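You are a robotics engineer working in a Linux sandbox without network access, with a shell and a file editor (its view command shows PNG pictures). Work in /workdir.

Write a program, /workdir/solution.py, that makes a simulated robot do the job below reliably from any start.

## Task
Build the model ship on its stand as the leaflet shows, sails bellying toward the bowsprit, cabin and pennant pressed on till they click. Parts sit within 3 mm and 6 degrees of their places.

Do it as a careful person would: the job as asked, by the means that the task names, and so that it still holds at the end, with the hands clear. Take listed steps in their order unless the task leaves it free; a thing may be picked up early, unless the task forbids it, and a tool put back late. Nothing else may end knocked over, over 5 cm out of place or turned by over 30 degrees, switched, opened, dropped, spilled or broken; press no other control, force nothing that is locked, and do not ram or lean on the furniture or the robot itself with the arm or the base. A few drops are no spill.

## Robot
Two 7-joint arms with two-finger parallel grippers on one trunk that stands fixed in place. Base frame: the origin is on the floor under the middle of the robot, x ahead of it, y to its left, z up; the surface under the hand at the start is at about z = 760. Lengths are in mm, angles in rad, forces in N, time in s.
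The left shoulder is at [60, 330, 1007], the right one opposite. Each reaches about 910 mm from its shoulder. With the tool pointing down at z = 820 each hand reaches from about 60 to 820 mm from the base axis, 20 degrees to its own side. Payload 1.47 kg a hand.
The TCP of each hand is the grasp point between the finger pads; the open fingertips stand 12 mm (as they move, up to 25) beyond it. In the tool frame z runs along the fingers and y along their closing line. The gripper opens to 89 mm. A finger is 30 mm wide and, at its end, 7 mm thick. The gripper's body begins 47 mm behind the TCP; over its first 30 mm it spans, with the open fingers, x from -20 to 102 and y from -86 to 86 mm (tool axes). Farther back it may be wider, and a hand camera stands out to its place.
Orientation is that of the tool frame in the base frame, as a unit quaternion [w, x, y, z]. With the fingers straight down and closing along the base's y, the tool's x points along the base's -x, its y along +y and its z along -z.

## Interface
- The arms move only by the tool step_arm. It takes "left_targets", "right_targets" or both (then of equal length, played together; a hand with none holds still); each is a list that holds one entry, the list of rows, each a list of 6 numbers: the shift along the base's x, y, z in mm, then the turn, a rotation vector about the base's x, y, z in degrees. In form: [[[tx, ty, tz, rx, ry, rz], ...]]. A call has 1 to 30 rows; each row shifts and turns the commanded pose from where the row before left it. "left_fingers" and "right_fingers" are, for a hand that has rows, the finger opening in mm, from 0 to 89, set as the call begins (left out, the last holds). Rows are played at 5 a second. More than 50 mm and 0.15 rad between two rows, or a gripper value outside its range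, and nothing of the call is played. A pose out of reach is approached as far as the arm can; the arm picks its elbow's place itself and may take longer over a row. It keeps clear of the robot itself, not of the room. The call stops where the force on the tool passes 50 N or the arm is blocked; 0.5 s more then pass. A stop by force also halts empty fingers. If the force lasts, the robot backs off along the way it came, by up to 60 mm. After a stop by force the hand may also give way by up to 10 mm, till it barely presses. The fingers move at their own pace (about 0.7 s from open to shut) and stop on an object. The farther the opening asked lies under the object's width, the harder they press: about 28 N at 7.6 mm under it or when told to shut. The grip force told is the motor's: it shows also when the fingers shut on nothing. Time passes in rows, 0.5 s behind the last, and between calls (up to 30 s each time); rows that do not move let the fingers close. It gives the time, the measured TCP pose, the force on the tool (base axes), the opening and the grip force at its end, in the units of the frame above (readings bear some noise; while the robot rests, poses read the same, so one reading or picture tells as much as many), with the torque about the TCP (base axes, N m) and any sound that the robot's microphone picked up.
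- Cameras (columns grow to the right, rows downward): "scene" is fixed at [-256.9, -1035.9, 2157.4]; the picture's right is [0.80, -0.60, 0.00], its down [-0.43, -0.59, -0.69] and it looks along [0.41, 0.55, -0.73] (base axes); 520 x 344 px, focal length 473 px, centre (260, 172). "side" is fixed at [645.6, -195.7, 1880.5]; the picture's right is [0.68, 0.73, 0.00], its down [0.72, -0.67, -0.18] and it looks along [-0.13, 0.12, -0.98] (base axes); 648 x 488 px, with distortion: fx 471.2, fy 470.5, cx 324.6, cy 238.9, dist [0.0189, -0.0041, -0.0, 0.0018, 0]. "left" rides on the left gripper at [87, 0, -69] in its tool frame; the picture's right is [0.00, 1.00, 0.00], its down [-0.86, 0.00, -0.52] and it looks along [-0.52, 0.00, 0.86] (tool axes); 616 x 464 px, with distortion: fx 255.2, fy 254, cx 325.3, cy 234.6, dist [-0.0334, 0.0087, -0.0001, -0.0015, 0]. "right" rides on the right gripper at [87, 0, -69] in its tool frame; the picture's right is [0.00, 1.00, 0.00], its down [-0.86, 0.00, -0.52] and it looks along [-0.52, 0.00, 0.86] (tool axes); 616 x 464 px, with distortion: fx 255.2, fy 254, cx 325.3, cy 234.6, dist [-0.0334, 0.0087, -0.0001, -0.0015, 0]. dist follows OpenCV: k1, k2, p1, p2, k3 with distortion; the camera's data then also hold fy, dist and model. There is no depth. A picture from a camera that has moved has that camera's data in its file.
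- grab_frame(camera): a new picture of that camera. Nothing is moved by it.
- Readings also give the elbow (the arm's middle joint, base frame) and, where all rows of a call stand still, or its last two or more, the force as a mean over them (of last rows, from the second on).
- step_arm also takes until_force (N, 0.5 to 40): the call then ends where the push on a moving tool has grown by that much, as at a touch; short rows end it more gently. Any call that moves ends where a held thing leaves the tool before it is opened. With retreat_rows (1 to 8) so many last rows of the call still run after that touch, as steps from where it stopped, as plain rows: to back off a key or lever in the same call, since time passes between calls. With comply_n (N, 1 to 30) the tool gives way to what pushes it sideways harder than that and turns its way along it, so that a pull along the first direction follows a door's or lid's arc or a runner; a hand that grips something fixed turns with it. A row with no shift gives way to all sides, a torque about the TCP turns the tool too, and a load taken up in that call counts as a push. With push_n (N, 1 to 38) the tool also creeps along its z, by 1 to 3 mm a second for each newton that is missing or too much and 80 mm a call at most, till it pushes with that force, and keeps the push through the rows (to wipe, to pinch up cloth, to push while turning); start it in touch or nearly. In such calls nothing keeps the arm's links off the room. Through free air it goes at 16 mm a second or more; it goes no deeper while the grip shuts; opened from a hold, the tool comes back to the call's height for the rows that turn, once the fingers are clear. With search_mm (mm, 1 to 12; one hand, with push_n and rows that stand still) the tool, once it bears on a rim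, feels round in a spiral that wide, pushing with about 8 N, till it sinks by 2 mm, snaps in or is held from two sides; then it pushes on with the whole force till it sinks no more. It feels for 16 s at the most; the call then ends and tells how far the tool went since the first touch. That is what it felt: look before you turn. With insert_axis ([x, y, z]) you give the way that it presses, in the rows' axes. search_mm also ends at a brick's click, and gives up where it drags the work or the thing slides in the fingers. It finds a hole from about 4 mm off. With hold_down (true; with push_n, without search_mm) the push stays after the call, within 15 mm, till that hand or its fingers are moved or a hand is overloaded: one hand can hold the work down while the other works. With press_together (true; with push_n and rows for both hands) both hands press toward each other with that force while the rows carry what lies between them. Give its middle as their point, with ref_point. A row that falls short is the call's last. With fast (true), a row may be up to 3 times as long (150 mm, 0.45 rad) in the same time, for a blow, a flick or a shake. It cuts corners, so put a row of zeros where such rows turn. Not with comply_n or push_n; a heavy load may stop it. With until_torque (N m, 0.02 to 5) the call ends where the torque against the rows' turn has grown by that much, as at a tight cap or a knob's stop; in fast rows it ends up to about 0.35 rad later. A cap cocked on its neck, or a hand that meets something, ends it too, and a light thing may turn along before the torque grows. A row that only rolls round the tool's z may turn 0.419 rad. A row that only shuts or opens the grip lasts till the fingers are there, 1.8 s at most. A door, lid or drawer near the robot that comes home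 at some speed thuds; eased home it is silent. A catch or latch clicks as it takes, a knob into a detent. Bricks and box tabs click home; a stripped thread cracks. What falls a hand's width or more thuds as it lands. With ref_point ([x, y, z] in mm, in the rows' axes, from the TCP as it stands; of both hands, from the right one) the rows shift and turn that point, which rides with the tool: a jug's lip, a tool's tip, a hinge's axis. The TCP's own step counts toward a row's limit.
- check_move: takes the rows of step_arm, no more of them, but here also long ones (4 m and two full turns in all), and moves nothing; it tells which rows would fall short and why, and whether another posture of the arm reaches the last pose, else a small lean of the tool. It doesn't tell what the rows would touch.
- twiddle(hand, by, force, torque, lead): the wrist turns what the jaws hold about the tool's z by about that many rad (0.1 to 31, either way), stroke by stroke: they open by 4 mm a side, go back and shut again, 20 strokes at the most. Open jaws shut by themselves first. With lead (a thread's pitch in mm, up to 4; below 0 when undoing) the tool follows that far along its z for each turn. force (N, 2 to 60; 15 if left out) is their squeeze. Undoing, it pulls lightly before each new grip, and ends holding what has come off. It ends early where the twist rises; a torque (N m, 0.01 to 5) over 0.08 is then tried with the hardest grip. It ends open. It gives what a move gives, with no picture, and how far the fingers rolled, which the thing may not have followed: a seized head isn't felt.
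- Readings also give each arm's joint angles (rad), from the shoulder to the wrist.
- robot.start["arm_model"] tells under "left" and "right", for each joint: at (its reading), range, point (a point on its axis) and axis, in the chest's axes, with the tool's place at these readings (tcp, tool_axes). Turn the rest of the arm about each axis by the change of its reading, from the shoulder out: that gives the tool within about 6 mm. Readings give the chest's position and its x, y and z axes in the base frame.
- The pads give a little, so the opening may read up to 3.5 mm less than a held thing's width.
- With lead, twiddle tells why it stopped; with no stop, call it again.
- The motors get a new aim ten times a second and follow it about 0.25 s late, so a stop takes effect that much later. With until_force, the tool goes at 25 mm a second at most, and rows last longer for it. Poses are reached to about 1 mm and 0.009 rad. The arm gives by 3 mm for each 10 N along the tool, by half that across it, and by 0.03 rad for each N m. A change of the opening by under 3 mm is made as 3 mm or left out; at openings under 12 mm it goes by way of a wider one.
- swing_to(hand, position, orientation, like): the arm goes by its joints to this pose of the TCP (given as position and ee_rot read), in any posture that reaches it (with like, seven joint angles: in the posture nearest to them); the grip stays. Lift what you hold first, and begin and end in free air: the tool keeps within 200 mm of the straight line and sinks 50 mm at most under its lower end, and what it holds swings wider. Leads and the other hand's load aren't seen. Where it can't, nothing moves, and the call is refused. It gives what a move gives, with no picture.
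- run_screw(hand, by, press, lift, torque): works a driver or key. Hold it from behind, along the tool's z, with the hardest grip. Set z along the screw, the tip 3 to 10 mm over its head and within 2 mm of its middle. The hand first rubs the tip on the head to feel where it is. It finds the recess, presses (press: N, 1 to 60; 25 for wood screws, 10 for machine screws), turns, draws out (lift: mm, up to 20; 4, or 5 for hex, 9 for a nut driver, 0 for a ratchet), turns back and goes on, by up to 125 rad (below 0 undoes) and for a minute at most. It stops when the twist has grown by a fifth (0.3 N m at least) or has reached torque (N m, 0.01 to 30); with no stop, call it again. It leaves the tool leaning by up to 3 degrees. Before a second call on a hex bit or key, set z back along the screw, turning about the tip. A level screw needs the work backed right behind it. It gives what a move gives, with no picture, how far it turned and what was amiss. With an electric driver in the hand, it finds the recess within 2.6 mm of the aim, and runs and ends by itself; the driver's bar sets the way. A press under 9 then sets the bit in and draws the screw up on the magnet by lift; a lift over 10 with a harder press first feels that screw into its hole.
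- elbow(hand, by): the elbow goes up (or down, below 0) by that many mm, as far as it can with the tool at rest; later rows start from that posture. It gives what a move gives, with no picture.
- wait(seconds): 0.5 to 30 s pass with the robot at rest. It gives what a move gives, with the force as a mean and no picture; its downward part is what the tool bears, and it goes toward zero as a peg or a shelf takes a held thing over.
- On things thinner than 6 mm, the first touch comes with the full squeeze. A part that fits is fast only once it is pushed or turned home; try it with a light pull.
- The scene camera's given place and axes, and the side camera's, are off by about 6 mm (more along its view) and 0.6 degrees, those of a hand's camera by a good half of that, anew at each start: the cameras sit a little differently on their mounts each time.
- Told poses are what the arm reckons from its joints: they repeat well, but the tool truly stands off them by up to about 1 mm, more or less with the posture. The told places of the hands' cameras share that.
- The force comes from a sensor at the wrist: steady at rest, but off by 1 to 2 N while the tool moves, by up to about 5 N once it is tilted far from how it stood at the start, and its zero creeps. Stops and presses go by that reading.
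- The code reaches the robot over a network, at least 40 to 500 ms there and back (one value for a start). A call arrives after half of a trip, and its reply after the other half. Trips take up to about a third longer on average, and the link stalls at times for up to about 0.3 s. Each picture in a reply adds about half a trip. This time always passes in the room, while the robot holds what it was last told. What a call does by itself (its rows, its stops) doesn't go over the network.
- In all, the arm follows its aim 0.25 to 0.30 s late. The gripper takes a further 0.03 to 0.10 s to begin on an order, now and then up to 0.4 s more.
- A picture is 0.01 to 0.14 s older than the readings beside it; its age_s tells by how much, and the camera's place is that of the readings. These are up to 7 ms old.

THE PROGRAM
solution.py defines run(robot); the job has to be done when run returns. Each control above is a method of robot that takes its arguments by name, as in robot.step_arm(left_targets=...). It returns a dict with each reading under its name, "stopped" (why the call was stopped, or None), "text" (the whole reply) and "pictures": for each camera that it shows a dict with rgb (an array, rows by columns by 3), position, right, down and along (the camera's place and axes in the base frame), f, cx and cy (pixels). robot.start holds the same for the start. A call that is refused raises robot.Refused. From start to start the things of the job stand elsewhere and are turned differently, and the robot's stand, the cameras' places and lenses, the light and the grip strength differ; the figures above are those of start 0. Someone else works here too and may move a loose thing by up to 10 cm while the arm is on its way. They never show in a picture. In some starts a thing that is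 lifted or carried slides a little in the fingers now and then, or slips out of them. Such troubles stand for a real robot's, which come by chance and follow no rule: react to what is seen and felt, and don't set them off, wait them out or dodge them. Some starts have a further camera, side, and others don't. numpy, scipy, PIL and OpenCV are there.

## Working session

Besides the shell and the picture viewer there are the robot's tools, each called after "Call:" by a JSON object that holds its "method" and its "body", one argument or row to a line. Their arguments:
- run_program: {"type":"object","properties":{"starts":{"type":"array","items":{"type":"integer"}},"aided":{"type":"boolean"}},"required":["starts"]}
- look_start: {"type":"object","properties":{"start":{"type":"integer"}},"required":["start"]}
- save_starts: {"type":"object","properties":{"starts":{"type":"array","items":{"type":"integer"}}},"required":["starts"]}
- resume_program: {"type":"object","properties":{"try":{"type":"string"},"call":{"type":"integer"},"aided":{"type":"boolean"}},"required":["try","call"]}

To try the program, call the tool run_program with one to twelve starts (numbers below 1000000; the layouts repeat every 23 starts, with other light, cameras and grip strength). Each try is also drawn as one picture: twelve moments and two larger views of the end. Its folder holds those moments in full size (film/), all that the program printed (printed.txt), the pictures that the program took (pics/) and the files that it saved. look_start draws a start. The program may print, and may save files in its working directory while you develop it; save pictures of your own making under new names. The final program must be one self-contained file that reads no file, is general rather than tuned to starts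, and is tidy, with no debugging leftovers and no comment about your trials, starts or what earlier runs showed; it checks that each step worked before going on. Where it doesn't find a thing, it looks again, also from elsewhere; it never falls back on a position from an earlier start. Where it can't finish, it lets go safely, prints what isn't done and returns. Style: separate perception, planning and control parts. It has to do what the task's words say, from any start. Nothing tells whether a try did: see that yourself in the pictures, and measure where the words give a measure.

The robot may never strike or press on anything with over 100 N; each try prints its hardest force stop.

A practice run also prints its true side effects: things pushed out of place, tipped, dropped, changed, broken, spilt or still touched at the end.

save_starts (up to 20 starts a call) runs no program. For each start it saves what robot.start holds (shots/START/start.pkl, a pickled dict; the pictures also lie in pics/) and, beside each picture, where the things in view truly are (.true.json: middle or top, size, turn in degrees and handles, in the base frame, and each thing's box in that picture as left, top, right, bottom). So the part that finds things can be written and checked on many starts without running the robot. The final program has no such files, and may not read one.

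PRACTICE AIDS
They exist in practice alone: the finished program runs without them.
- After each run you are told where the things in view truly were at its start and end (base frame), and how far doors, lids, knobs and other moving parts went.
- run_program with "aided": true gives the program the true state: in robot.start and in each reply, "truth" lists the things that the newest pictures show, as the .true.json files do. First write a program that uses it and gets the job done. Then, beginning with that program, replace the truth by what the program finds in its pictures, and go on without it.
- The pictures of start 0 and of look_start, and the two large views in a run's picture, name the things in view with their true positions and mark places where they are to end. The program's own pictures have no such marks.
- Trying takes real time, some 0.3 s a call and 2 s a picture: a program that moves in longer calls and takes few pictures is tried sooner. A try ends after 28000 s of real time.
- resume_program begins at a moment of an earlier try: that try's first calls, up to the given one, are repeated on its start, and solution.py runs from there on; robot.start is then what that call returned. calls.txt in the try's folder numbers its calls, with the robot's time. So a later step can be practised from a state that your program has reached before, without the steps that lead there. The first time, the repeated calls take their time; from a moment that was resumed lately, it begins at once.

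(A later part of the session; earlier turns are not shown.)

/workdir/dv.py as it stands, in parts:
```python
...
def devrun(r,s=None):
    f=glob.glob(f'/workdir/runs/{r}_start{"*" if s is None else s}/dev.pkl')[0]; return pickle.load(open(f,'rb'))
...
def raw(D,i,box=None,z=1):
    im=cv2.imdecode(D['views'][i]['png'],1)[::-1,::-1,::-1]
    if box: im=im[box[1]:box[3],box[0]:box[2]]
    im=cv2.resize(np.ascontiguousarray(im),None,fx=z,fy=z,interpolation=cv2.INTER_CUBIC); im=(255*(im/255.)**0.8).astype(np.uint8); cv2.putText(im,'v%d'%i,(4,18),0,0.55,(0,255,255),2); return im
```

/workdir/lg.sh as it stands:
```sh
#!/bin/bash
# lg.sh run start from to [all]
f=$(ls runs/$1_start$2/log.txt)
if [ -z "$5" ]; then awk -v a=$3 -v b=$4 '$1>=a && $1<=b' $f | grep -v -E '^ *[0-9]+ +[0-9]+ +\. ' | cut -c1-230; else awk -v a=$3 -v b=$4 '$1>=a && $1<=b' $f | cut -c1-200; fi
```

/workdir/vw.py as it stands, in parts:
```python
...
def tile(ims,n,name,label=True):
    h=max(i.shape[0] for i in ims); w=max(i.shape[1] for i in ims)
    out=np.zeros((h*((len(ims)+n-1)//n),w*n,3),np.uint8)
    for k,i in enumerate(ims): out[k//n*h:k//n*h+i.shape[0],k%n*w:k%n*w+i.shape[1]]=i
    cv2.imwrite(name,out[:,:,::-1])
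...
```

```bash
cd /workdir && for s in 0 1 2 3; do d=runs/014_start$s; ls -l --time-style=full-iso $d | awk '{print $5,$7,$9}' | tr '\n' ';' | cut -c1-400; echo; ls $d/pics | wc -l; ls -l --time-style=full-iso $d/pics | sed -n '2p;$p' | awk '{print $7,$9}'; tail -1 $d/log.txt; done; df -h /workdir | tail -1; du -sh runs; ./lg.sh 014 0 81 91 all
```

```text
  ;30542 00:00:00.000000000 calls.txt;192201434 15:08:00.150560381 dev.pkl;4096 15:10:45.802567368 film;1924166 00:00:00.000000000 film.png;59240 15:07:59.960781903 log.txt;36864 15:07:33.878329988 pics;1292 15:07:59.954560373 printed.txt;121554 14:24:57.157329410 solution.py;

864
00:00:00.000000000 000_left.json
00:00:00.000000000 999_left.png
1448  2236 cpu 466
  ;22049 00:00:00.000000000 calls.txt;106713291 15:01:48.622544710 dev.pkl;4096 15:03:51.650549900 film;1876757 00:00:00.000000000 film.png;67502 15:01:48.458544703 log.txt;20480 15:01:27.324041668 pics;1150 15:01:48.450544703 printed.txt;121554 14:24:54.065129218 solution.py;

488
00:00:00.000000000 000_left.json
00:00:00.000000000 996_left.png
1061  1818 cpu 314
  ;26952 00:00:00.000000000 calls.txt;111209538 15:23:53.338600585 dev.pkl;4096 15:26:36.242607456 film;2094422 00:00:00.000000000 film.png;96359 15:23:53.248579077 log.txt;20480 15:23:38.553970157 pics;1489 15:23:53.242600581 printed.txt;121554 14:24:56.122896070 solution.py;

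544
00:00:00.000000000 000_left.json
00:00:00.000000000 999_right.png
1272  2616 cpu 750
  ;64825 00:00:00.000000000 calls.txt;281483452 16:29:23.766766364 dev.pkl;4096 16:34:52.658780236 film;1884854 00:00:00.000000000 film.png;211218 16:29:23.404688622 log.txt;40960 16:29:20.195367696 pics;1386 16:29:23.398766348 printed.txt;121554 14:24:48.257505824 solution.py;

1232
00:00:00.000000000 000_left.json
00:00:00.000000000 995_right.png
2952  5292 cpu 1288
/dev/vda        252G  3.6G   78G   5% /
2.1G	runs
 81   138   FIT12 locate v[16,17,18] True q0 0.86 best 0.86/914 n2 hull [-0.   0.3  0.2 -0.1 -0.2 -0.1] 
 81   138   FIT13 locate v[16,17,18] True q0 0.79 best 0.79/185 n2 cabin [-0.4  0.1 -0.9  0.   0.   0.3] 
 81   138   FIT14 locate v[16,17,18] True q0 0.74 best 0.74/290 n2 bowsprit [-0.1  0.4  0.2 -0.   0.  -0.1] 
 81   138   FIT15 locate v[16,17,18] True q0 0.58 best 0.62/143 n2 pennant [-0.3  0.3  0.2 -0.  -0.   0.4] 
 82   139   . step_ L [609.6 256.8 883.4] F [-0.2  0.  -0.4] w 72.0 {'left_fingers': 72.0}   
 83   140   . step_ L [608.7 257.8 883.2] F [ 0.  -0.3 -0.1] w 72.0    
 84   141   . step_ L [609.4 257.6 845.8] F [ 0.4 -0.3 -0.4] w 72.0    
 85   145   . step_ L [608.9 257.9 818.2] F [ 0.  -0.1  0. ] w 72.0 {'until_force': 4.0}   
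 86   146   . step_ L [609.3 258.  818.5] F [-0.1 -0.1  0. ] w 55.3 {'left_fingers': 0.0}   
 87   148   . step_ L [609.1 258.  862.9] F [-0.1 -0.4 -2.6] w 55.3    
 89   149   FIT16 track v[19]  q0 0.80 best 0.80/363 n1 hull [ 0.5 -0.3  0.3  0.1  0.  -0.1] 
 89   149  LINE_UP hull <left w55 at[-10.   0.  50.] z[ 0.  0. -1.] y[-0.  1.  0.] c0.1> False
 90   151   . swing L [618.1  70.1 878.8] F [-1.7  0.  -2.7] w 0.0   and): the held thing left the tool; the commanded pose  q off 0.24
 90   151   RAISED stopped (left hand): the held thing left the tool; the commanded pose is now the measured one ['line_up', 'go_to', 'go', 'swing']
 90   151 PRINT Setback: stopped (left hand): the held thing left the tool; the commanded pose is now the measured one.
 90   151 RECOVER
 91   153 FIND hull 
 91   153  LOOK_AT  270 3
```

```bash
cd /workdir && ./lg.sh 014 1 25 560 | grep -v 'cornered' | cut -c1-190 | head -150
```

```text
 25    29  FIT0 locate v[0,1,2,3,4,5,6,7] True q0 0.84 best 0.84/874 n3 stand ('[ 649. -104.  761.] h20', 1) 
 25    29  FIT1 locate v[0,1,2,3,4,5,6,7] True q0 0.69 best 0.69/630 n9 hull ('[725. 210. 769.] h-90', 0) 2s
 25    29  FIT2 locate v[0,1,2,3,4,5,6,7] True q0 0.75 best 0.75/2006 n8 tall mast ('[ 653. -306.  787.] h-87', 90) 3s
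 25    29  FIT3 locate v[0,1,2,3,4,5,6,7] True q0 0.49 best 0.63/1148 n8 middle mast ('[ 736. -372.  787.] h-14', 90) 3s
 25    29  FIT4 locate v[0,1,2,3,4,5,6,7] True q0 0.53 best 0.75/811 n8 short mast ('[ 629. -375.  781.] h-53', 85) 3s
 25    29  FIT5 locate v[0,1,2,3,4,5,6,7] True q0 0.63 best 0.63/354 n9 cabin ('[546. 134. 769.] h102', 1) 2s
 25    29  FIT6 locate v[0,1,2,3,4,5,6,7] True q0 0.66 best 0.66/347 n6 bowsprit ('[619. 104. 769.] h-33', 0) 2s
 25    29  FIT7 locate v[0,1,2,3,4,5,6,7] True q0 0.55 best 0.64/159 n6 pennant ('[791.  41. 761.] h-121', 0) 2s
 25    29 PLACE_STAND
 25    29  LAY_ASIDE pennant
 25    29   relay pennant 2s
 28    65   TAKE pennant <right w3 at[ 8.  0. 46.] z[-0.6  0.  -0.8] y[0. 1. 0.] c4.1>
 42    85    FIT8 locate v[8,9,10] True q0 0.56 best 0.56/153 n2 pennant [ 1.1 -0.   0.4  0.   0.  -0.7] 
 42    85    FIT9 locate v[8,9,10] True q0 0.81 best 0.81/457 n2 hull [ 0.4 -0.5 -0.5 -0.4  0.1  0.1] 
 50    98    FIT10 track v[11]  q0 0.11 best 0.26/6 n68 pennant [0. 0. 0. 0. 0. 0.] 
 50    98   layby pennant 4s
 50    98   SET_DOWN pennant <right w3 at[ 8. -0. 46.] z[-0.6 -0.  -0.8] y[-0.  1.  0.] c4.0> [ 583. -569.  769.] h95
 50    98    path right 4s
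 55   114    FIT11 track v[12]  q0 0.10 best 0.18/13 n68 pennant [0. 0. 0. 0. 0. 0.] 
 57   119    RELEASE pennant
 70   134    FIT12 locate v[13,14,15] True q0 0.50 best 0.50/152 n2 pennant [ 0.1  0.1 -0.9 -0.1  0.2 -2. ] 
 70   134  TAKE stand <right w84 at[ 0.  0. 18.] z[ 0.  0. -1.] y[-0. -1. -0.] c0.6>
 81   149   FIT13 locate v[16,17,18] True q0 0.84 best 0.84/904 n2 stand [ 1.3  0.3 -0.4 -0.8 -0.7  0.1] 
 81   149   FIT14 locate v[16,17,18] True q0 0.66 best 0.66/393 n1 tall mast [ 1.8  3.2  2.4 -0.1 -0.   0.5] 
 85   154   RAISED the arm fell short ['take', 'grip', 'slide']
 85   154 PRINT Setback: the arm fell short.
 85   154 RECOVER
 86   156 PLACE_STAND
 86   156  TAKE stand <right w84 at[ 0.  0. 18.] z[ 0.  0. -1.] y[0. 1. 0.] c1.5>
 87   161   path right 2s
100   181   FIT15 locate v[19,20,21] True q0 0.02 best 0.87/768 n7 stand [-19.2 -57.4  -0.6   0.5   0.    2.1] 
100   181  TAKE stand <right w84 at[ 0.  0. 18.] z[ 0.  0. -1.] y[-0. -1. -0.] c0.6>
113   201   FIT16 locate v[22,23,24] True q0 0.84 best 0.84/903 n2 stand [ 0.4  0.3  0.5 -0.5 -0.   0.1] 
113   201   FIT17 locate v[22,23,24] True q0 0.69 best 0.69/695 n1 tall mast [-0.4 -0.8 -0.4 -0.1  0.1 -0.2] 
121   214   FIT18 track v[25]  q0 0.68 best 0.68/424 n1 stand [ 0.3  0.1  0.5  0.1 -0.2  0.1] 
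121   214  SET_DOWN stand <right w85 at[ 0.  0. 18.] z[ 0. -0. -1.] y[-0. -1.  0.] c0.7> [578. -68. 760.] h-90
125   220   FIT19 track v[26]  q0 0.65 best 0.65/424 n1 stand [-0.  -0.1  0.1 -0.2  0.1  0. ] 
127   225   RELEASE stand
139   240   FIT20 locate v[27,28,29] True q0 0.85 best 0.85/904 n2 stand [-0.   0.1  0.3 -0.1 -0.1 -0. ] 
139   240 PUT_ON hull
141   248  TAKE hull <left w52 at[-10.   0.  49.] z[ 0.  0. -1.] y[-0. -1. -0.] c0.0>
154   263   FIT21 locate v[30,31,32] True q0 0.84 best 0.84/903 n2 hull [ 0.3  0.2  0.3  0.3 -0.1 -0.1] 
154   263   FIT22 locate v[30,31,32] True q0 0.70 best 0.70/211 n2 cabin [-0.1 -0.  -0.1  0.6 -0.7  0.3] 
154   263   FIT23 locate v[30,31,32] True q0 0.60 best 0.60/170 n2 bowsprit [ 0.6 -0.3  0.5  0.1  0.   0.2] 
162   276   FIT24 track v[33]  q0 0.79 best 0.79/328 n1 hull [ 0.1  0.2 -0.2 -0.5  0.1  0.2] 
162   276  LINE_UP hull <left w55 at[-10.  -0.  49.] z[-0.  0. -1.] y[ 0. -1. -0.] c0.1> False
162   276   path left 2s
173   292   FIT25 track v[36]  q0 0.80 best 0.80/325 n1 hull [ 0.1 -0.3 -0.   0.4 -0.1  0. ] 
173   292   FIT26 locate_ship v[34,35,36] True q0 0.83 best 0.83/243 n1 stand [ 0.5  0.4 -0.1  0.1 -0.  -0.1] 
173   292   FIT27 measure v[34,35,36]  q0.80/981 hull [ 0.  0. -0. -0.  0. -0.] stand [-0.  0. -0.  0.  0.  0.] 
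176   295   FIT28 measure v[34,35,37]  q0.80/984 hull [-0.   0.   0.  -0.1  0.  -0. ] stand [-0.  -0.1 -0.   0.  -0.  -0. ] 
176   295  INSERT hull 
178   302  RELEASE hull
191   317  FIT29 locate_ship v[38,39,40] True q0 0.78 best 0.78/1205 n1 stand [-0.1 -0.1  0.3 -0.   0.1  0. ] 
191   317  FIT30 measure v[38,39,40]  q0.77/892 hull [-0.2 -0.2 -0.  -0.2  0.2 -0. ] stand [ 0.1  0.3  1.5  0.  -0.4  0.1] 
191   317  JUDGE hull True off seat [ 0.2  0.3 -1.5 -0.5 -0.2 -0.1]
191   317 PUT_ON cabin
191   317  TAKE cabin <left w45 at[ 0.  0. 34.] z[ 0.  0. -1.] y[0. 1. 0.] c0.0>
203   336   FIT31 locate v[41,42,43] True q0 0.70 best 0.70/377 n2 cabin [ 1.  -0.1  1.  -0.3  0.7 -0. ] 
203   336   FIT32 locate v[41,42,43] True q0 0.73 best 0.73/369 n2 bowsprit [ 0.3  0.1 -0.4  0.   0.1 -0. ] 
211   349   FIT33 track v[44]  q0 0.75 best 0.75/152 n1 cabin [-0.2 -1.5  0.5  2.1  0.5 -0.7] 
211   349  LINE_UP cabin <left w46 at[-0. -0. 35.] z[ 0.  0. -1.] y[0. 1. 0.] c0.0> False
224   368   FIT34 track v[47]  q0 0.67 best 0.67/130 n1 cabin [ 0.5  0.1 -0.5  0.4  0.1  0.2] 
224   368   FIT35 locate_ship v[45,46,47] True q0 0.73 best 0.73/543 n1 stand [-0.3  0.4 -2.  -0.2  0.4 -0.1] 
224   368   FIT36 measure v[45,46,47]  q0.68/398 cabin [-0.1 -0.1  0.   0.1 -0.1  0.1] stand [-0.6 -0.1 -0.2 -0.   0.4  0. ] 
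227   372   FIT37 measure v[45,46,48]  q0.67/402 cabin [ 0.  -0.1 -0.   0.1  0.   0.1] stand [-0.3 -0.2 -0.  -0.1  0.2 -0. ] 
227   372  INSERT cabin 
229   378  RELEASE cabin
242   393  FIT38 locate_ship v[49,50,51] True q0 0.69 best 0.69/939 n1 stand [-0.4  0.4  0.2  0.2 -0.1 -0.2] 
242   393  FIT39 measure v[49,50,51]  q0.65/295 cabin [-0.1 -0.1 -0.3  0.1  0.5  0.1] stand [ 0.2  0.3  0.3  0.1 -0.2  0. ] 
242   393  JUDGE cabin True off seat [-0.4  0.8  1.5 -0.4 -0.   0.2]
242   393 MAKE_FAST cabin
242   393  POKE left cabin 
247   407  POKE right hull 
279   454  FIT40 locate_ship v[52,53,54] True q0 0.77 best 0.77/998 n1 stand [ 0.  -0.6  0.3  0.1 -0.1 -0.2] 
279   454  FIT41 measure v[52,53,54]  q0.61/336 cabin [-0.1 -0.2 -0.4 -0.5  1.8  1.4] stand [ 0.   0.1  0.2  0.  -0.   0. ] 
279   454  JUDGE cabin True off seat [ 0.3  0.  -0.6 -1.8 -0.6  1.4]
279   454 PUT_ON bowsprit
279   454  TAKE bowsprit <left w18 at[-1.  0. 30.] z[ 0.5  0.  -0.9] y[0. 1. 0.] c2.5>
280   459   path left 2s
293   479   FIT42 locate v[55,56,57] True q0 0.79 best 0.80/281 n2 bowsprit [-0.7  0.1  0.4 -0.  -0.   0.1] 
301   492   FIT43 track v[58]  q0 0.61 best 0.61/125 n1 bowsprit [ 0.1 -0.  -0.3 -0.6 -0.4 -0.3] 
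301   492  LINE_UP bowsprit <left w18 at[-1.  0. 29.] z[ 0.5 -0.  -0.9] y[ 0.  1. -0.] c2.5> False
313   509   FIT44 track v[61]  q0 0.64 best 0.64/129 n1 bowsprit [ 0.7  0.  -1.   0.1  0.7  0.1] 
313   509   FIT45 locate_ship v[59,60,61] False q0 0.00 best 0.05/473 n9 stand [ 0.  0.  0. -0. -0.  0.] 
313   509   LOOK_AT  190 2
314   512   FIT46 locate_ship v[59,60,61] False q0 0.00 best 0.00/0 n9 stand [ 0.  0.  0. -0. -0.  0.] 
314   512   RAISED the ship is not where it was ['line_up']
314   512 PRINT Setback: the ship is not where it was.
314   512 RECOVER
315   515 PUT_ON bowsprit
315   515  LINE_UP bowsprit <left w18 at[-0.  0. 29.] z[ 0.5 -0.  -0.9] y[ 0.  1. -0.] c2.6> False
325   525   FIT47 track v[64]  q0 0.66 best 0.66/128 n1 bowsprit [-0.1  0.1  0.1 -0.  -0.2  0.1] 
325   525   FIT48 locate_ship v[62,63,64] False q0 0.00 best 0.07/338 n9 stand [ 0.  0.  0. -0. -0.  0.] 
325   525   LOOK_AT  190 2
325   525   FIT49 locate_ship v[62,63,64] False q0 0.00 best 0.07/341 n9 stand [ 0.  0.  0. -0. -0.  0.] 
325   525   RAISED the ship is not where it was ['line_up']
325   525 PRINT Setback: the ship is not where it was.
325   525 RECOVER
326   529 PUT_ON bowsprit
326   529  LINE_UP bowsprit <left w18 at[-0.  0. 29.] z[ 0.5 -0.  -0.9] y[ 0.  1. -0.] c2.6> False
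336   539   FIT50 track v[67]  q0 0.67 best 0.67/131 n1 bowsprit [ 0.2 -0.1 -0.2  0.1  0.4 -0. ] 
336   539   FIT51 locate_ship v[65,66,67] False q0 0.00 best 0.05/716 n9 stand [ 0.  0.  0. -0. -0.  0.] 
336   539   LOOK_AT  190 2
336   539   FIT52 locate_ship v[65,66,67] False q0 0.00 best 0.05/720 n9 stand [ 0.  0.  0. -0. -0.  0.] 
336   539   RAISED the ship is not where it was ['line_up']
336   539 PRINT Setback: the ship is not where it was.
336   539 RECOVER
337   544 PUT_ON bowsprit
337   544  LINE_UP bowsprit <left w18 at[ 0.  0. 29.] z[ 0.5 -0.  -0.9] y[ 0.  1. -0.] c2.6> False
347   554   FIT53 track v[70]  q0 0.66 best 0.66/129 n1 bowsprit [-0.3  0.1  0.3 -0.  -0.6  0.1] 
347   554   FIT54 locate_ship v[68,69,70] False q0 0.00 best 0.00/0 n9 stand [ 0.  0.  0. -0. -0.  0.] 
347   554   LOOK_AT  190 2
347   554   FIT55 locate_ship v[68,69,70] False q0 0.00 best 0.00/0 n9 stand [ 0.  0.  0. -0. -0.  0.] 
347   554   RAISED the ship is not where it was ['line_up']
347   554 PRINT Setback: the ship is not where it was.
347   554 RECOVER
348   558 PUT_ON bowsprit
348   558  LINE_UP bowsprit <left w18 at[-0.  0. 29.] z[ 0.5 -0.  -0.9] y[ 0.  1. -0.] c2.6> False
358   568   FIT56 track v[73]  q0 0.68 best 0.68/128 n1 bowsprit [ 0.3 -0.1 -0.3  0.   0.5 -0.1] 
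358   568   FIT57 locate_ship v[71,72,73] False q0 0.00 best 0.05/733 n9 stand [ 0.  0.  0. -0. -0.  0.] 
358   568   LOOK_AT  190 2
358   568   FIT58 locate_ship v[71,72,73] False q0 0.00 best 0.06/634 n9 stand [ 0.  0.  0. -0. -0.  0.] 
358   568   RAISED the ship is not where it was ['line_up']
358   568 PRINT Setback: the ship is not where it was.
358   568 RECOVER
359   573 PUT_ON bowsprit
359   573  LINE_UP bowsprit <left w18 at[ 0.  0. 29.] z[ 0.5 -0.  -0.9] y[ 0.  1. -0.] c2.6> False
369   582   FIT59 track v[76]  q0 0.67 best 0.67/131 n1 bowsprit [ 0.   0.  -0.   0.   0.   0.1] 
369   582   FIT60 locate_ship v[74,75,76] False q0 0.00 best 0.00/0 n9 stand [ 0.  0.  0. -0. -0.  0.] 
369   582   LOOK_AT  190 2
369   582   FIT61 locate_ship v[74,75,76] False q0 0.00 best 0.00/0 n9 stand [ 0.  0.  0. -0. -0.  0.] 
369   582   RAISED the ship is not where it was ['line_up']
369   582 PRINT Setback: the ship is not where it was.
369   582 RECOVER
370   587 PUT_ON bowsprit
370   587  LINE_UP bowsprit <left w18 at[ 0.  0. 29.] z[ 0.5 -0.  -0.9] y[ 0.  1. -0.] c2.6> False
380   596   FIT62 track v[79]  q0 0.66 best 0.66/129 n1 bowsprit [ 0.1 -0.  -0.2  0.  -0.2 -0. ] 
380   596   FIT63 locate_ship v[77,78,79] False q0 0.00 best 0.05/928 n9 stand [ 0.  0.  0. -0. -0.  0.] 
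380   596   LOOK_AT  190 2
380   596   FIT64 locate_ship v[77,78,79] False q0 0.00 best 0.05/933 n9 stand [ 0.  0.  0. -0. -0.  0.] 
380   596   RAISED the ship is not where it was ['line_up']
380   596 PRINT Setback: the ship is not where it was.
380   596 RECOVER
381   601 PUT_ON bowsprit
381   601  LAY_ASIDE bowsprit
381   601   RAISED there is no spot for the bowsprit ['lay_aside', 'g', 'layby']
381   601 PRINT Setback: there is no spot for the bowsprit.
381   601 RECOVER
382   603 PUT_ON bowsprit
```

```bash
cd /workdir && cat > t17.py <<'EOF'
from dv import *
import sys
D=devrun(sys.argv[1],int(sys.argv[2])); ims=[raw(D,int(i)) for i in sys.argv[3:]]
tile(ims,3 if len(ims)>4 else 2)
EOF
cat vw.py; export OMP_NUM_THREADS=1 OPENBLAS_NUM_THREADS=1; python3 t17.py 014 0 20 21 22 37
```

```text
import pickle,cv2,numpy as np
def load(run,name='shots.pkl'): 
    import glob
    return pickle.load(open(glob.glob(f'runs/{run}*/{name}')[0],'rb'))
def tile(ims,n,name,label=True):
    h=max(i.shape[0] for i in ims); w=max(i.shape[1] for i in ims)
    out=np.zeros((h*((len(ims)+n-1)//n),w*n,3),np.uint8)
    for k,i in enumerate(ims): out[k//n*h:k//n*h+i.shape[0],k%n*w:k%n*w+i.shape[1]]=i
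    cv2.imwrite(name,out[:,:,::-1])
def crop(s,cx,cy,w,h,z,txt=None,flip=True,gamma=1.0):
    im=s['rgb'] if isinstance(s,dict) else s
    M=np.array([[z,0,-z*(cx-w/2)],[0,z,-z*(cy-h/2)]],float)
    o=cv2.warpAffine(im,M,(int(w*z),int(h*z)),flags=cv2.INTER_CUBIC)
    if gamma!=1: o=(255*(o/255.)**gamma).astype(np.uint8)
    if flip: o=o[::-1,::-1].copy()
    if txt is not None: cv2.putText(o,str(txt),(5,22),0,0.7,(0,255,0),2)
    return o
def proj(p,P):
    d=np.atleast_2d(P)-p['position']; z=d@p['along']; x=d@p['right']/z; y=d@p['down']/z
    if 'dist' in p:
        k1,k2,p1,p2,k3=p['dist']; r2=x*x+y*y; f=1+r2*(k1+r2*(k2+r2*k3))
        x,y=x*f+2*p1*x*y+p2*(r2+2*x*x),y*f+p1*(r2+2*y*y)+2*p2*x*y
    return np.c_[p['cx']+p['f']*x,p['cy']+p.get('fy',p['f'])*y]
def ortho(p,x0,x1,y0,y1,z,res=1.0):
    xs=np.arange(x1,x0,-res); ys=np.arange(y1,y0,-res)
    Y,X=np.meshgrid(ys,xs); uv=proj(p,np.c_[X.ravel(),Y.ravel(),np.full(X.size,z)]).astype(np.float32)
    return cv2.remap(p['rgb'],uv[:,0].reshape(X.shape),uv[:,1].reshape(X.shape),cv2.INTER_CUBIC)
def plane(p,o,u,v,ur,vr,res,grid=None,gamma=1.0):
    """rectify picture onto the plane o+a*u+b*v; a to the right, b upward"""
    a=np.arange(ur[0],ur[1],res); b=np.arange(vr[1],vr[0],-res); A,B=np.meshgrid(a,b)
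    uv=proj(p,np.array(o)+A.reshape(-1,1)*np.array(u)+B.reshape(-1,1)*np.array(v)).astype(np.float32)
    im=cv2.remap(p['rgb'],uv[:,0].reshape(A.shape),uv[:,1].reshape(A.shape),cv2.INTER_CUBIC)
    if gamma!=1: im=(255*(im/255.)**gamma).astype(np.uint8)
    if grid:
        ov=im.copy()
        for g in np.arange(np.ceil(ur[0]/grid)*grid,ur[1],grid):
            x=int(round((g-ur[0])/res)); cv2.line(ov,(x,0),(x,im.shape[0]),(0,255,0),1)
        for g in np.arange(np.ceil(vr[0]/grid)*grid,vr[1],grid):
            y=int(round((vr[1]-g)/res)); cv2.line(ov,(0,y),(im.shape[1],y),(0,255,0),1)
        im=cv2.addWeighted(im,0.7,ov,0.3,0)
        for g in np.arange(np.ceil(ur[0]/grid)*grid,ur[1],grid): cv2.putText(im,'%g'%g,(int((g-ur[0])/res)+1,12),0,0.38,(255,0,255),1)
        for g in np.arange(np.ceil(vr[0]/grid)*grid,vr[1],grid): cv2.putText(im,'%g'%g,(0,int((vr[1]-g)/res)-1),0,0.38,(255,0,255),1)
    return imTraceback (most recent call last):
  File "/workdir/t17.py", line 4, in <module>
    tile(ims,3 if len(ims)>4 else 2)
    ~~~~^^^^^^^^^^^^^^^^^^^^^^^^^^^^
TypeError: tile() missing 1 required positional argument: 'name'
```

View /workdir/v/a.png

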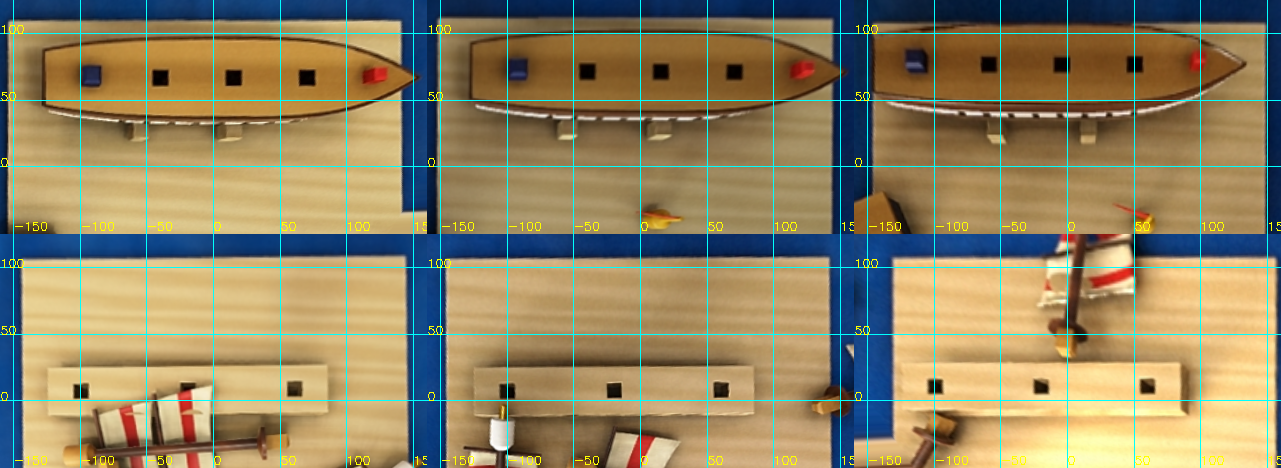

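```bash
cd /workdir && sed -i "s/def tile(ims,n,name,label=True)/def tile(ims,n,name='v\/a.png',label=True)/" vw.py; export OMP_NUM_THREADS=1 OPENBLAS_NUM_THREADS=1; python3 t17.py 014 0 20 21 22 37
```

```text
(no output)
```

View /workdir/v/a.png

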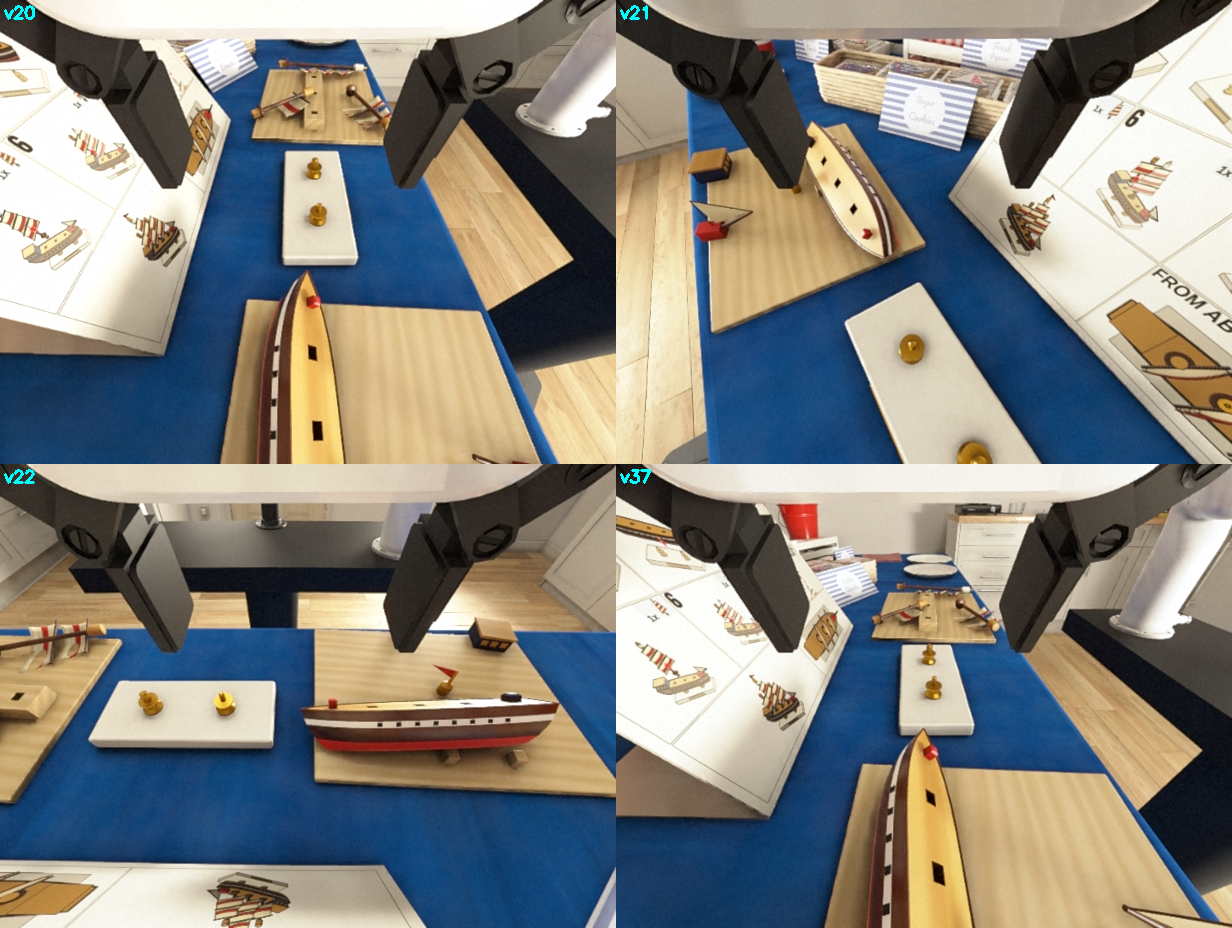

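```bash
cd /workdir && ./lg.sh 014 2 25 760 | grep -v -E 'cornered|PRINT|RECOVER| path |measure|JUDGE' | awk '$1>245' | cut -c1-170 | head -120
```

```text
257   426  FIT38 locate_ship v[49,50,51] True q0 0.80 best 0.80/961 n1 stand [ 0.4 -0.7 -0.9 -0.3 -0.1 -0.1] 
257   426 PUT_ON tall mast
257   426  TAKE tall mast <right w7 at[-17.   8.  58.] z[ 0.9 -0.4 -0.3] y[-0.4 -0.9 -0. ] c0.9>
271   451   FIT40 locate v[52,53,54] True q0 0.82 best 0.82/2749 n1 tall mast [ 1.8 -0.8 -0.1 -0.1 -0.3 -0. ] 
271   451   FIT41 locate v[52,53,54] True q0 0.79 best 0.79/1273 n1 middle mast [-1.8 -2.3 -1.  -0.2  0.2 -0. ] 
271   451   FIT42 locate v[52,53,54] True q0 0.82 best 0.82/507 n1 short mast [ 1.9 -0.8 -0.5 -0.6 -0.5 -0.1] 
277   463   RAISED the fingers did not get hold of the tall mast ['take', 'grip']
278   465 PUT_ON tall mast
278   465  TAKE tall mast <right w7 at[-19.   9.  92.] z[ 0.9 -0.4 -0.3] y[-0.4 -0.9 -0. ] c1.0>
290   484   FIT43 locate v[55,56,57] True q0 0.81 best 0.81/2535 n1 tall mast [-0.8 -0.1 -0.8 -0.4 -0.   0.5] 
290   484   FIT44 locate v[55,56,57] True q0 0.79 best 0.79/1157 n1 middle mast [-0.1  0.4 -0.6 -0.  -0.   0.1] 
290   484   FIT45 locate v[55,56,57] True q0 0.82 best 0.82/409 n1 short mast [-0.5  1.8 -0.6  0.2  0.3  1.3] 
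296   496   RAISED the fingers did not get hold of the tall mast ['take', 'grip']
297   498 PUT_ON tall mast
297   498  TAKE tall mast <right w7 at[-13.  16.  50.] z[ 0.6 -0.7 -0.3] y[-0.8 -0.6 -0. ] c2.0>
309   517   FIT46 locate v[58,59,60] True q0 0.83 best 0.83/2553 n1 tall mast [-1.5 -0.4 -0.7 -0.7 -0.2  1.2] 
309   517   FIT47 locate v[58,59,60] True q0 0.77 best 0.77/1316 n1 middle mast [ 0.1 -0.1  0.7 -0.  -0.1  0.1] 
309   517   FIT48 locate v[58,59,60] True q0 0.76 best 0.76/502 n1 short mast [ 0.   0.1  0.6 -0.2  0.1  0.2] 
315   529   RAISED the fingers did not get hold of the tall mast ['take', 'grip']
316   531 PUT_ON tall mast
316   531  fetching tall mast 2s
316   531  TAKE tall mast <right w7 at[-13.  16.  50.] z[ 0.6 -0.7 -0.3] y[0.8 0.6 0. ] c2.1>
329   554   FIT49 locate v[61,62,63] True q0 0.89 best 0.89/2465 n1 tall mast [-9.  -2.5 -6.4 -4.1 -1.   2.3] 
329   554   FIT50 locate v[61,62,63] True q0 0.86 best 0.86/1435 n1 middle mast [-0.7  1.2 -0.5  0.7  0.3 -0.2] 
329   554   FIT51 locate v[61,62,63] True q0 0.81 best 0.81/1184 n1 short mast [-0.5  1.2  1.2  0.3  0.1 -0.1] 
335   566   RAISED the fingers did not get hold of the tall mast ['take', 'grip']
336   568 PUT_ON tall mast
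336   568  TAKE tall mast <right w16 at[-10.  -6. 186.] z[ 0.6  0.4 -0.7] y[-0.5  0.9  0. ] c3.3>
350   596   FIT52 locate v[64,65,66] True q0 0.82 best 0.82/1674 n1 tall mast [-5.1 -3.5 -2.3 -1.4  0.   2. ] 
350   596   FIT53 locate v[64,65,66] True q0 0.79 best 0.79/808 n1 middle mast [-2.   0.6 -0.9 -0.3  0.2  0.4] 
350   596   FIT54 locate v[64,65,66] True q0 0.64 best 0.64/377 n1 short mast [-2.5  1.4 -2.1 -0.1  0.4  1.1] 
358   610   FIT55 track v[67]  q0 0.79 best 0.79/643 n1 tall mast [-0.2  0.2 -0.4  0.2 -0.2  0.2] 
358   610  LINE_UP tall mast <right w16 at[-10.  -6. 186.] z[ 0.6  0.4 -0.7] y[-0.5  0.9 -0. ] c1.5> False
372   638   FIT56 track v[70]  q0 0.83 best 0.83/673 n1 tall mast [ 4.6 -0.2 -4.4 -1.1  2.1 -1.2] 
372   638   FIT57 locate_ship v[68,69,70] True q0 0.74 best 0.74/190 n1 stand [-1.3  1.2  0.3  0.1  0.   0.3] 
375   642  INSERT tall mast 
378   653  RELEASE tall mast
391   669  FIT60 locate_ship v[72,73,74] True q0 0.82 best 0.82/1808 n1 stand [-0.7 -0.8 -0.5 -0.4  0.3 -0.2] 
391   669 PUT_ON short mast
393   678  TAKE short mast <left w16 at[ -7.   4. 119.] z[ 0.4 -0.2 -0.9] y[ 0.5  0.9 -0. ] c3.1>
401   704   RAISED the arm fell short ['take', 'go_to', 'go', 'slide']
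402   705 PUT_ON short mast
402   705  TAKE short mast <left w16 at[-10.   6. 116.] z[ 0.6 -0.4 -0.7] y[-0.5 -0.9  0. ] c3.1>
405   711   REFUSED swing_to was refused: it found no way there; nothing moved
405   711   RAISED swing_to was refused: it found no way there; nothing moved ['take', 'go_to', 'go', 'swing', '_c', 'call']
406   715 PUT_ON short mast
406   715  TAKE short mast <left w7 at[-17.   8.  66.] z[ 0.9 -0.4  0. ] y[-0.4 -0.9 -0. ] c0.9>
420   742   FIT62 locate v[75,76,77] True q0 0.81 best 0.81/1066 n1 short mast [ 1.5 -1.9  0.9  0.5 -0.1 -1.1] 
420   742   FIT63 locate v[75,76,77] True q0 0.88 best 0.88/1036 n1 middle mast [ 0.6 -1.1  0.3 -0.   0.2 -0.5] 
428   755   FIT64 track v[78]  q0 0.81 best 0.81/285 n1 short mast [ 0.3 -0.8 -0.1 -0.2  0.1 -0.2] 
432   765 FIND short mast 
432   765  LOOK_AT  270 3
445   791  FIT65 locate v[79,80,81] True q0 0.69 best 0.69/515 n8 short mast ('[ 806. -388.  772.] h-65', 85) 
445   791 PUT_ON short mast
445   791  fetching short mast 3s
445   791  UNBLOCK short mast [575. -53. 842.] h-90
445   791   FIND short mast 
445   791    LOOK_AT  270 3
455   816    FIT66 locate v[82,83,84] True q0 0.70 best 0.70/725 n1 short mast [-1.3 -0.6  0.4  0.4  0.4 -0.2] 
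455   816   fetching short mast 4s
455   816   LAY_ASIDE middle mast
455   816    relay middle mast 8s
457   835    TAKE middle mast <left w7 at[-18.   9. 107.] z[ 0.9 -0.4 -0.3] y[0.4 0.9 0. ] c1.9>
472   864     FIT67 locate v[85,86,87] True q0 0.87 best 0.87/2129 n1 middle mast [-0.  -0.7  0.5 -0.1 -0.2 -0.3] 
480   877     FIT68 track v[88]  q0 0.79 best 0.79/795 n1 middle mast [  2.8  -0.1 -20.9  -0.3  12.    0.1] 
480   877    fetching middle mast 3s
480   877    fetching middle mast 3s
480   877    fetching middle mast 2s
480   877    fetching middle mast 3s
480   877    fetching middle mast 3s
480   877    fetching middle mast 2s
480   877    layby middle mast 16s
480   877    SET_DOWN middle mast <left w8 at[-20.   9. 103.] z[ 0.9 -0.4 -0. ] y[ 0.4  0.9 -0. ] c1.0> [543. 324. 819.] h55
481   910  LAY_ASIDE middle mast
481   910   fetching middle mast 3s
481   910   fetching middle mast 3s
481   910   fetching middle mast 3s
481   910   fetching middle mast 3s
481   910   fetching middle mast 3s
481   910   fetching middle mast 3s
481   910   layby middle mast 19s
481   910   SET_DOWN middle mast <left w8 at[-20.   9. 103.] z[ 0.9 -0.4 -0. ] y[ 0.4  0.9 -0. ] c1.0> [487. 295. 819.] h80
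482   942  LAY_ASIDE middle mast
482   942   fetching middle mast 3s
482   942   fetching middle mast 3s
482   942   fetching middle mast 2s
482   942   fetching middle mast 2s
482   942   fetching middle mast 3s
482   942   fetching middle mast 3s
482   942   layby middle mast 16s
482   942   SET_DOWN middle mast <left w8 at[-20.   9. 103.] z[ 0.9 -0.4 -0. ] y[ 0.4  0.9 -0. ] c1.0> [575. 323. 819.] h30
488   980    FIT69 track v[89]  q0 0.14 best 0.17/709 n68 middle mast [0. 0. 0. 0. 0. 0.] 5s
490   988 PUT_ON short mast
490   988  fetching short mast 4s
490   988  UNBLOCK short mast [575. -53. 842.] h-90
490   988   FIND short mast 
490   988    LOOK_AT  270 3
501  1016    FIT70 locate v[90,91,92] True q0 0.74 best 0.74/753 n1 short mast [ 0.3 -0.1 -1.1 -0.2 -0.1 -0.1] 
501  1016   fetching short mast 3s
501  1016   LAY_ASIDE pennant
501  1016    relay pennant 5s
501  1016    TAKE pennant <right w15 at[ 0.  0. 27.] z[ 0.  0. -1.] y[-0.5  0.9  0. ] c1.1>
516  1048     FIT71 locate v[93,94,95] True q0 0.68 best 0.68/170 n2 pennant [ 2.3  0.6 -0.9 -0.1 -0.   0.7] 
524  1061     FIT72 track v[96]  q0 0.62 best 0.62/58 n1 pennant [-0.5 -0.1 -1.1 -0.  -1.6 -0.9] 
524  1061    layby pennant 4s
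524  1061    SET_DOWN pennant <right w15 at[ 0.  0. 26.] z[-0. -0. -1.] y[-0.5  0.9  0. ] c1.2> [ 654. -471.  769.] h126
530  1085     FIT73 track v[97]  q0 0.64 best 0.64/59 n1 pennant [ 0.3 -0.  -0.6  0.2 -1.5 -0.5] 
532  1091     RELEASE pennant
545  1107     FIT74 locate v[98,99,100] True q0 0.67 best 0.67/172 n2 pennant [ 0.1 -0.2 -1.6 -0.5 -1.3 -0.7] 
545  1107  fetching short mast 3s
545  1107  UNBLOCK short mast [575. -53. 842.] h-90
545  1107   FIND short mast 
545  1107    LOOK_AT  270 3
555  1126    FIT75 locate v[101,102,103] True q0 0.72 best 0.72/712 n1 short mast [ 0.1 -0.3  0.6 -0.4 -0.1 -0.1] 
555  1126   fetching short mast 3s
555  1126   LAY_ASIDE pennant
555  1126    relay pennant 4s
555  1126    TAKE pennant <right w15 at[ 0.  0. 27.] z[ 0.  0. -1.] y[-0.5  0.9  0. ] c1.1>
568  1153     FIT76 locate v[104,105,106] True q0 0.67 best 0.67/171 n2 pennant [-0.1 -0.1  0.1  0.   0.   0.1] 
568  1153     FIT77 locate v[104,105,106] True q0 0.73 best 0.73/1058 n1 short mast [ 0.   0.5  2.5  0.4 -0.   0.2] 
```

```bash
cd /workdir && ./lg.sh 014 2 271 277 all | grep -v FIT; ./lg.sh 014 2 290 296 all | grep -v FIT; ./lg.sh 014 2 309 315 all | grep -v FIT; ./lg.sh 014 2 329 335 all | grep -v FIT; ./lg.sh 014 2 393 406 all;  ./lg.sh 014 2 424 433 all; ./lg.sh 014 2 477 490 all | grep -v fetching
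```

```text
272   454   . step_ R [ 425.5 -480.9  865.3] F [ 0.2  0.1 -0.2] w 20.8 {'right_fingers': 21.2}   
273   455   . step_ R [ 426.2 -481.3  865.6] F [ 0.   0.  -0.5] w 20.8    
274   456   . step_ R [ 427.3 -470.8  830.7] F [-0.1 -0.1 -0.1] w 20.8    
275   460   . step_ R [ 429.2 -464.2  809.4] F [-0.4  0.1  0.3] w 20.8 {'until_force': 4.0}  14 (right hand): TOUCH; the commanded pose now lies on  
276   461   . step_ R [ 429.3 -464.4  809.4] F [-0.2 -0.1  0.3] w 20.8 {'right_fingers': 21.2}   
277   463   . step_ R [ 427.9 -483.4  871.3] F [-0.1 -0.1 -0.5] w 20.8    
277   463   RAISED the fingers did not get hold of the tall mast ['take', 'grip']
277   463 PRINT Setback: the fingers did not get hold of the tall mast.
277   463 RECOVER
291   487   . step_ R [ 448.  -507.4  870.2] F [ 0.1  0.  -0.5] w 21.2 {'right_fingers': 21.2}   
292   488   . step_ R [ 447.5 -506.   870.3] F [-0.1 -0.3 -0.4] w 21.2    
293   489   . step_ R [ 448.2 -495.2  834.3] F [ 0.3 -0.3 -0.1] w 21.2    
294   493   . step_ R [ 449.7 -488.9  810.8] F [-0.1 -0.3  0.8] w 21.2 {'until_force': 4.0}  14 (right hand): TOUCH; the commanded pose now lies on  
295   494   . step_ R [ 449.8 -489.   810.8] F [-0.2 -0.4  0.6] w 21.2 {'right_fingers': 21.2}   
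296   496   . step_ R [ 447.8 -506.7  872.8] F [-0.1  0.  -0.5] w 21.2    
296   496   RAISED the fingers did not get hold of the tall mast ['take', 'grip']
296   496 PRINT Setback: the fingers did not get hold of the tall mast.
296   496 RECOVER
310   520   . step_ R [ 448.4 -450.9  866.6] F [ 0.  -0.1 -0.3] w 20.8 {'right_fingers': 21.2}   
311   521   . step_ R [ 447.3 -448.9  866.4] F [ 0.1  0.1 -0.4] w 20.8    
312   522   . step_ R [ 436.3 -450.2  830.6] F [ 0.3 -0.1  0. ] w 20.8    
313   526   . step_ R [ 430.9 -450.2  811.9] F [-0.1 -0.2  0. ] w 20.8 {'until_force': 4.0}  13 (right hand): TOUCH; the commanded pose now lies on  
314   527   . step_ R [ 430.9 -450.2  811.9] F [ 0.  -0.2 -0.2] w 20.8 {'right_fingers': 21.2}   
315   529   . step_ R [ 448.6 -449.8  874.3] F [ 0.   0.  -0.7] w 20.8    
315   529   RAISED the fingers did not get hold of the tall mast ['take', 'grip']
315   529 PRINT Setback: the fingers did not get hold of the tall mast.
315   529 RECOVER
330   557   . step_ R [ 447.9 -449.8  866.1] F [-0.4 -0.3  0. ] w 21.2 {'right_fingers': 21.2}   
331   558   . step_ R [ 438.6 -444.6  863.5] F [-0.2  0.1 -0.2] w 21.2    
332   560   . step_ R [ 429.  -447.4  827.7] F [-0.3  0.1 -0.1] w 21.2    
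333   563   . step_ R [ 424.2 -449.1  810.4] F [-0.1 -0.5  0.1] w 21.2 {'until_force': 4.0}  12 (right hand): TOUCH; the commanded pose now lies on  
334   564   . step_ R [ 424.1 -449.3  810.5] F [ 0.  -0.2 -0.4] w 21.2 {'right_fingers': 21.2}   
335   566   . step_ R [ 441.4 -444.8  872.9] F [-0.1  0.2 -0.6] w 21.2    
335   566   RAISED the fingers did not get hold of the tall mast ['take', 'grip']
335   566 PRINT Setback: the fingers did not get hold of the tall mast.
335   566 RECOVER
393   678  . swing R [ 399.7 -559.3 1119.3] F [ 0.1 -0.2 -0.4] w 88.8    
393   678  TAKE short mast <left w16 at[ -7.   4. 119.] z[ 0.4 -0.2 -0.9] y[ 0.5  0.9 -0. ] c3.1>
394   679   . step_ L [ 399.6  480.1 1059.8] F [ 0.3 -0.1 -0.5] w 27.6 {'left_fingers': 28.0}   
394   679   path left 11s
395   693   . swing L [537.6 138.7 985.9] F [ 0.1 -0.1 -0.4] w 27.6    
396   696   . swing L [ 314.  -245.2  950.6] F [ 0.6 -0.2 -0.8] w 27.6    
397   698   . swing L [ 397.  -225.9  841.4] F [ 0.1  0.  -0.4] w 27.6    
398   700   . swing L [ 498.4 -214.7  868.1] F [ 0.2  0.5 -0.7] w 27.6    
399   701   . swing L [ 406.  -303.3  833. ] F [ 0.3  0.7 -1.3] w 27.6    
400   702   . step_ L [ 392.4 -312.2  831.6] F [ 0.   0.7 -0.8] w 27.6    
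401   704   . step_ L [ 392.5 -312.1  831.8] F [ 0.1  0.8 -0.8] w 27.6    
401   704   RAISED the arm fell short ['take', 'go_to', 'go', 'slide']
401   704 PRINT Setback: the arm fell short.
401   704 RECOVER
402   705 PUT_ON short mast
402   705  cornered [575. -99. 762.] h-90 2s
402   705  TAKE short mast <left w16 at[-10.   6. 116.] z[ 0.6 -0.4 -0.7] y[-0.5 -0.9  0. ] c3.1>
403   709   . step_ L [ 392.5 -312.1  831.8] F [ 0.1  0.9 -1. ] w 27.6 {'left_fingers': 28.0}   
404   711   . step_ L [ 397.3 -312.2  838.1] F [-0.3  0.5 -1. ] w 27.6    
405   711   REFUSED swing_to was refused: it found no way there; nothing moved
405   711   RAISED swing_to was refused: it found no way there; nothing moved ['take', 'go_to', 'go', 'swing', '_c', 'call']
405   711 PRINT Setback: swing_to was refused: it found no way there; nothing moved.
405   711 RECOVER
406   715 PUT_ON short mast
406   715  cornered [575. -99. 762.] h-90 2s
406   715  TAKE short mast <left w7 at[-17.   8.  66.] z[ 0.9 -0.4  0. ] y[-0.4 -0.9 -0. ] c0.9>
424   750   . step_ L [ 428.8 -338.3  808. ] F [0.1 0.3 0. ] w 21.2 {'until_force': 4.0}  15 (left hand): TOUCH; the commanded pose now lies on t 
425   752   . step_ L [ 428.8 -338.4  808.4] F [0.2 0.  0.5] w 7.6 {'left_fingers': 0.0}   
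426   754   . step_ L [ 428.7 -338.2  851.5] F [ 0.5  0.2 -0.8] w 7.6    
428   755   FIT64 track v[78]  q0 0.81 best 0.81/285 n1 short mast [ 0.3 -0.8 -0.1 -0.2  0.1 -0.2] 
429   758  . step_ L [ 434.4 -336.3  858.6] F [ 0.1 -0.1 -0.8] w 7.6    
430   761  . swing L [ 515.7 -371.3  875.5] F [ 0.2 -0.1 -0.7] w 7.6    
431   763  . swing L [ 590.7 -361.8  916.1] F [ 0.4 -0.2 -1.1] w 0.0   and): the held thing left the tool; the commanded pose  
431   763  RAISED stopped (left hand): the held thing left the tool; the commanded pose is now the measured one ['put_on', 'bring', 'go', 'swing']
431   763 PRINT Setback: stopped (left hand): the held thing left the tool; the commanded pose is now the measured one.
431   763 RECOVER
432   765 FIND short mast 
432   765  LOOK_AT  270 3
432   765   path left 3s
433   770   . swing L [ 683.  -218.5 1051.6] F [ 0.1  0.3 -1. ] w 0.0    
477   874     . step_ L [ 511.  -340.7  810.7] F [-0.4  0.1 -0.4] w 7.6 {'left_fingers': 0.0}   
478   876     . step_ L [ 511.  -340.7  856.1] F [ 0.2 -0.1 -1.3] w 7.6    
480   877     FIT68 track v[88]  q0 0.79 best 0.79/795 n1 middle mast [  2.8  -0.1 -20.9  -0.3  12.    0.1] 
480   877    layby middle mast 16s
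480   877    SET_DOWN middle mast <left w8 at[-20.   9. 103.] z[ 0.9 -0.4 -0. ] y[ 0.4  0.9 -0. ] c1.0> [543. 324. 819.] h55
480   877     RAISED there is no free path ['set_down', 'go_to', 'go', 'g', 'path']
480   877 PRINT Setback: there is no free path.
480   877 RECOVER
481   910  LAY_ASIDE middle mast
481   910   layby middle mast 19s
481   910   SET_DOWN middle mast <left w8 at[-20.   9. 103.] z[ 0.9 -0.4 -0. ] y[ 0.4  0.9 -0. ] c1.0> [487. 295. 819.] h80
481   910    RAISED there is no free path ['set_down', 'go_to', 'go', 'g', 'path']
481   910 PRINT Setback: there is no free path.
481   910 RECOVER
482   942  LAY_ASIDE middle mast
482   942   layby middle mast 16s
482   942   SET_DOWN middle mast <left w8 at[-20.   9. 103.] z[ 0.9 -0.4 -0. ] y[ 0.4  0.9 -0. ] c1.0> [575. 323. 819.] h30
482   942    path left 20s
483   973    . swing L [ 610.  -245.4 1041.3] F [ 0.  -0.2 -1.1] w 7.6    
484   974    . swing L [ 742.2   10.2 1096.9] F [-0.2  0.2 -1.3] w 7.6    
485   976    . swing L [667.  117.7 955.9] F [ 0.   0.1 -1. ] w 7.2    
486   978    . swing L [500.4 249.  840.1] F [-0.1 -0.3  0. ] w 1.6    
487   980    . wait L [500.6 249.  840. ] F [ 0.  -0.2 -0.3] w 0.0 R [ 401.1 -559.8 1120.2] F [ 0.2 -0.4 -0.6] w 88.8 {'seconds': 0.5} {'heard': 'thud'}  
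488   980    FIT69 track v[89]  q0 0.14 best 0.17/709 n68 middle mast [0. 0. 0. 0. 0. 0.] 5s
489   986    . step_ L [500.6 249.1 828.1] F [-0.2 -0.2 -0.3] w 0.0   1 (left hand): the held thing left the tool; the comman 
489   986    RAISED stopped in row 1 (left hand): the held thing left the tool; the commanded pose is now the measured one ['set_down', 'slide']
489   986 PRINT Setback: stopped in row 1 (left hand): the held thing left the tool; the commanded pose is now the measured one.
489   986 RECOVER
490   988 PUT_ON short mast
490   988  cornered [575. -99. 762.] h-90 4s
490   988  UNBLOCK short mast [575. -53. 842.] h-90
490   988   FIND short mast 
490   988    LOOK_AT  270 3
```

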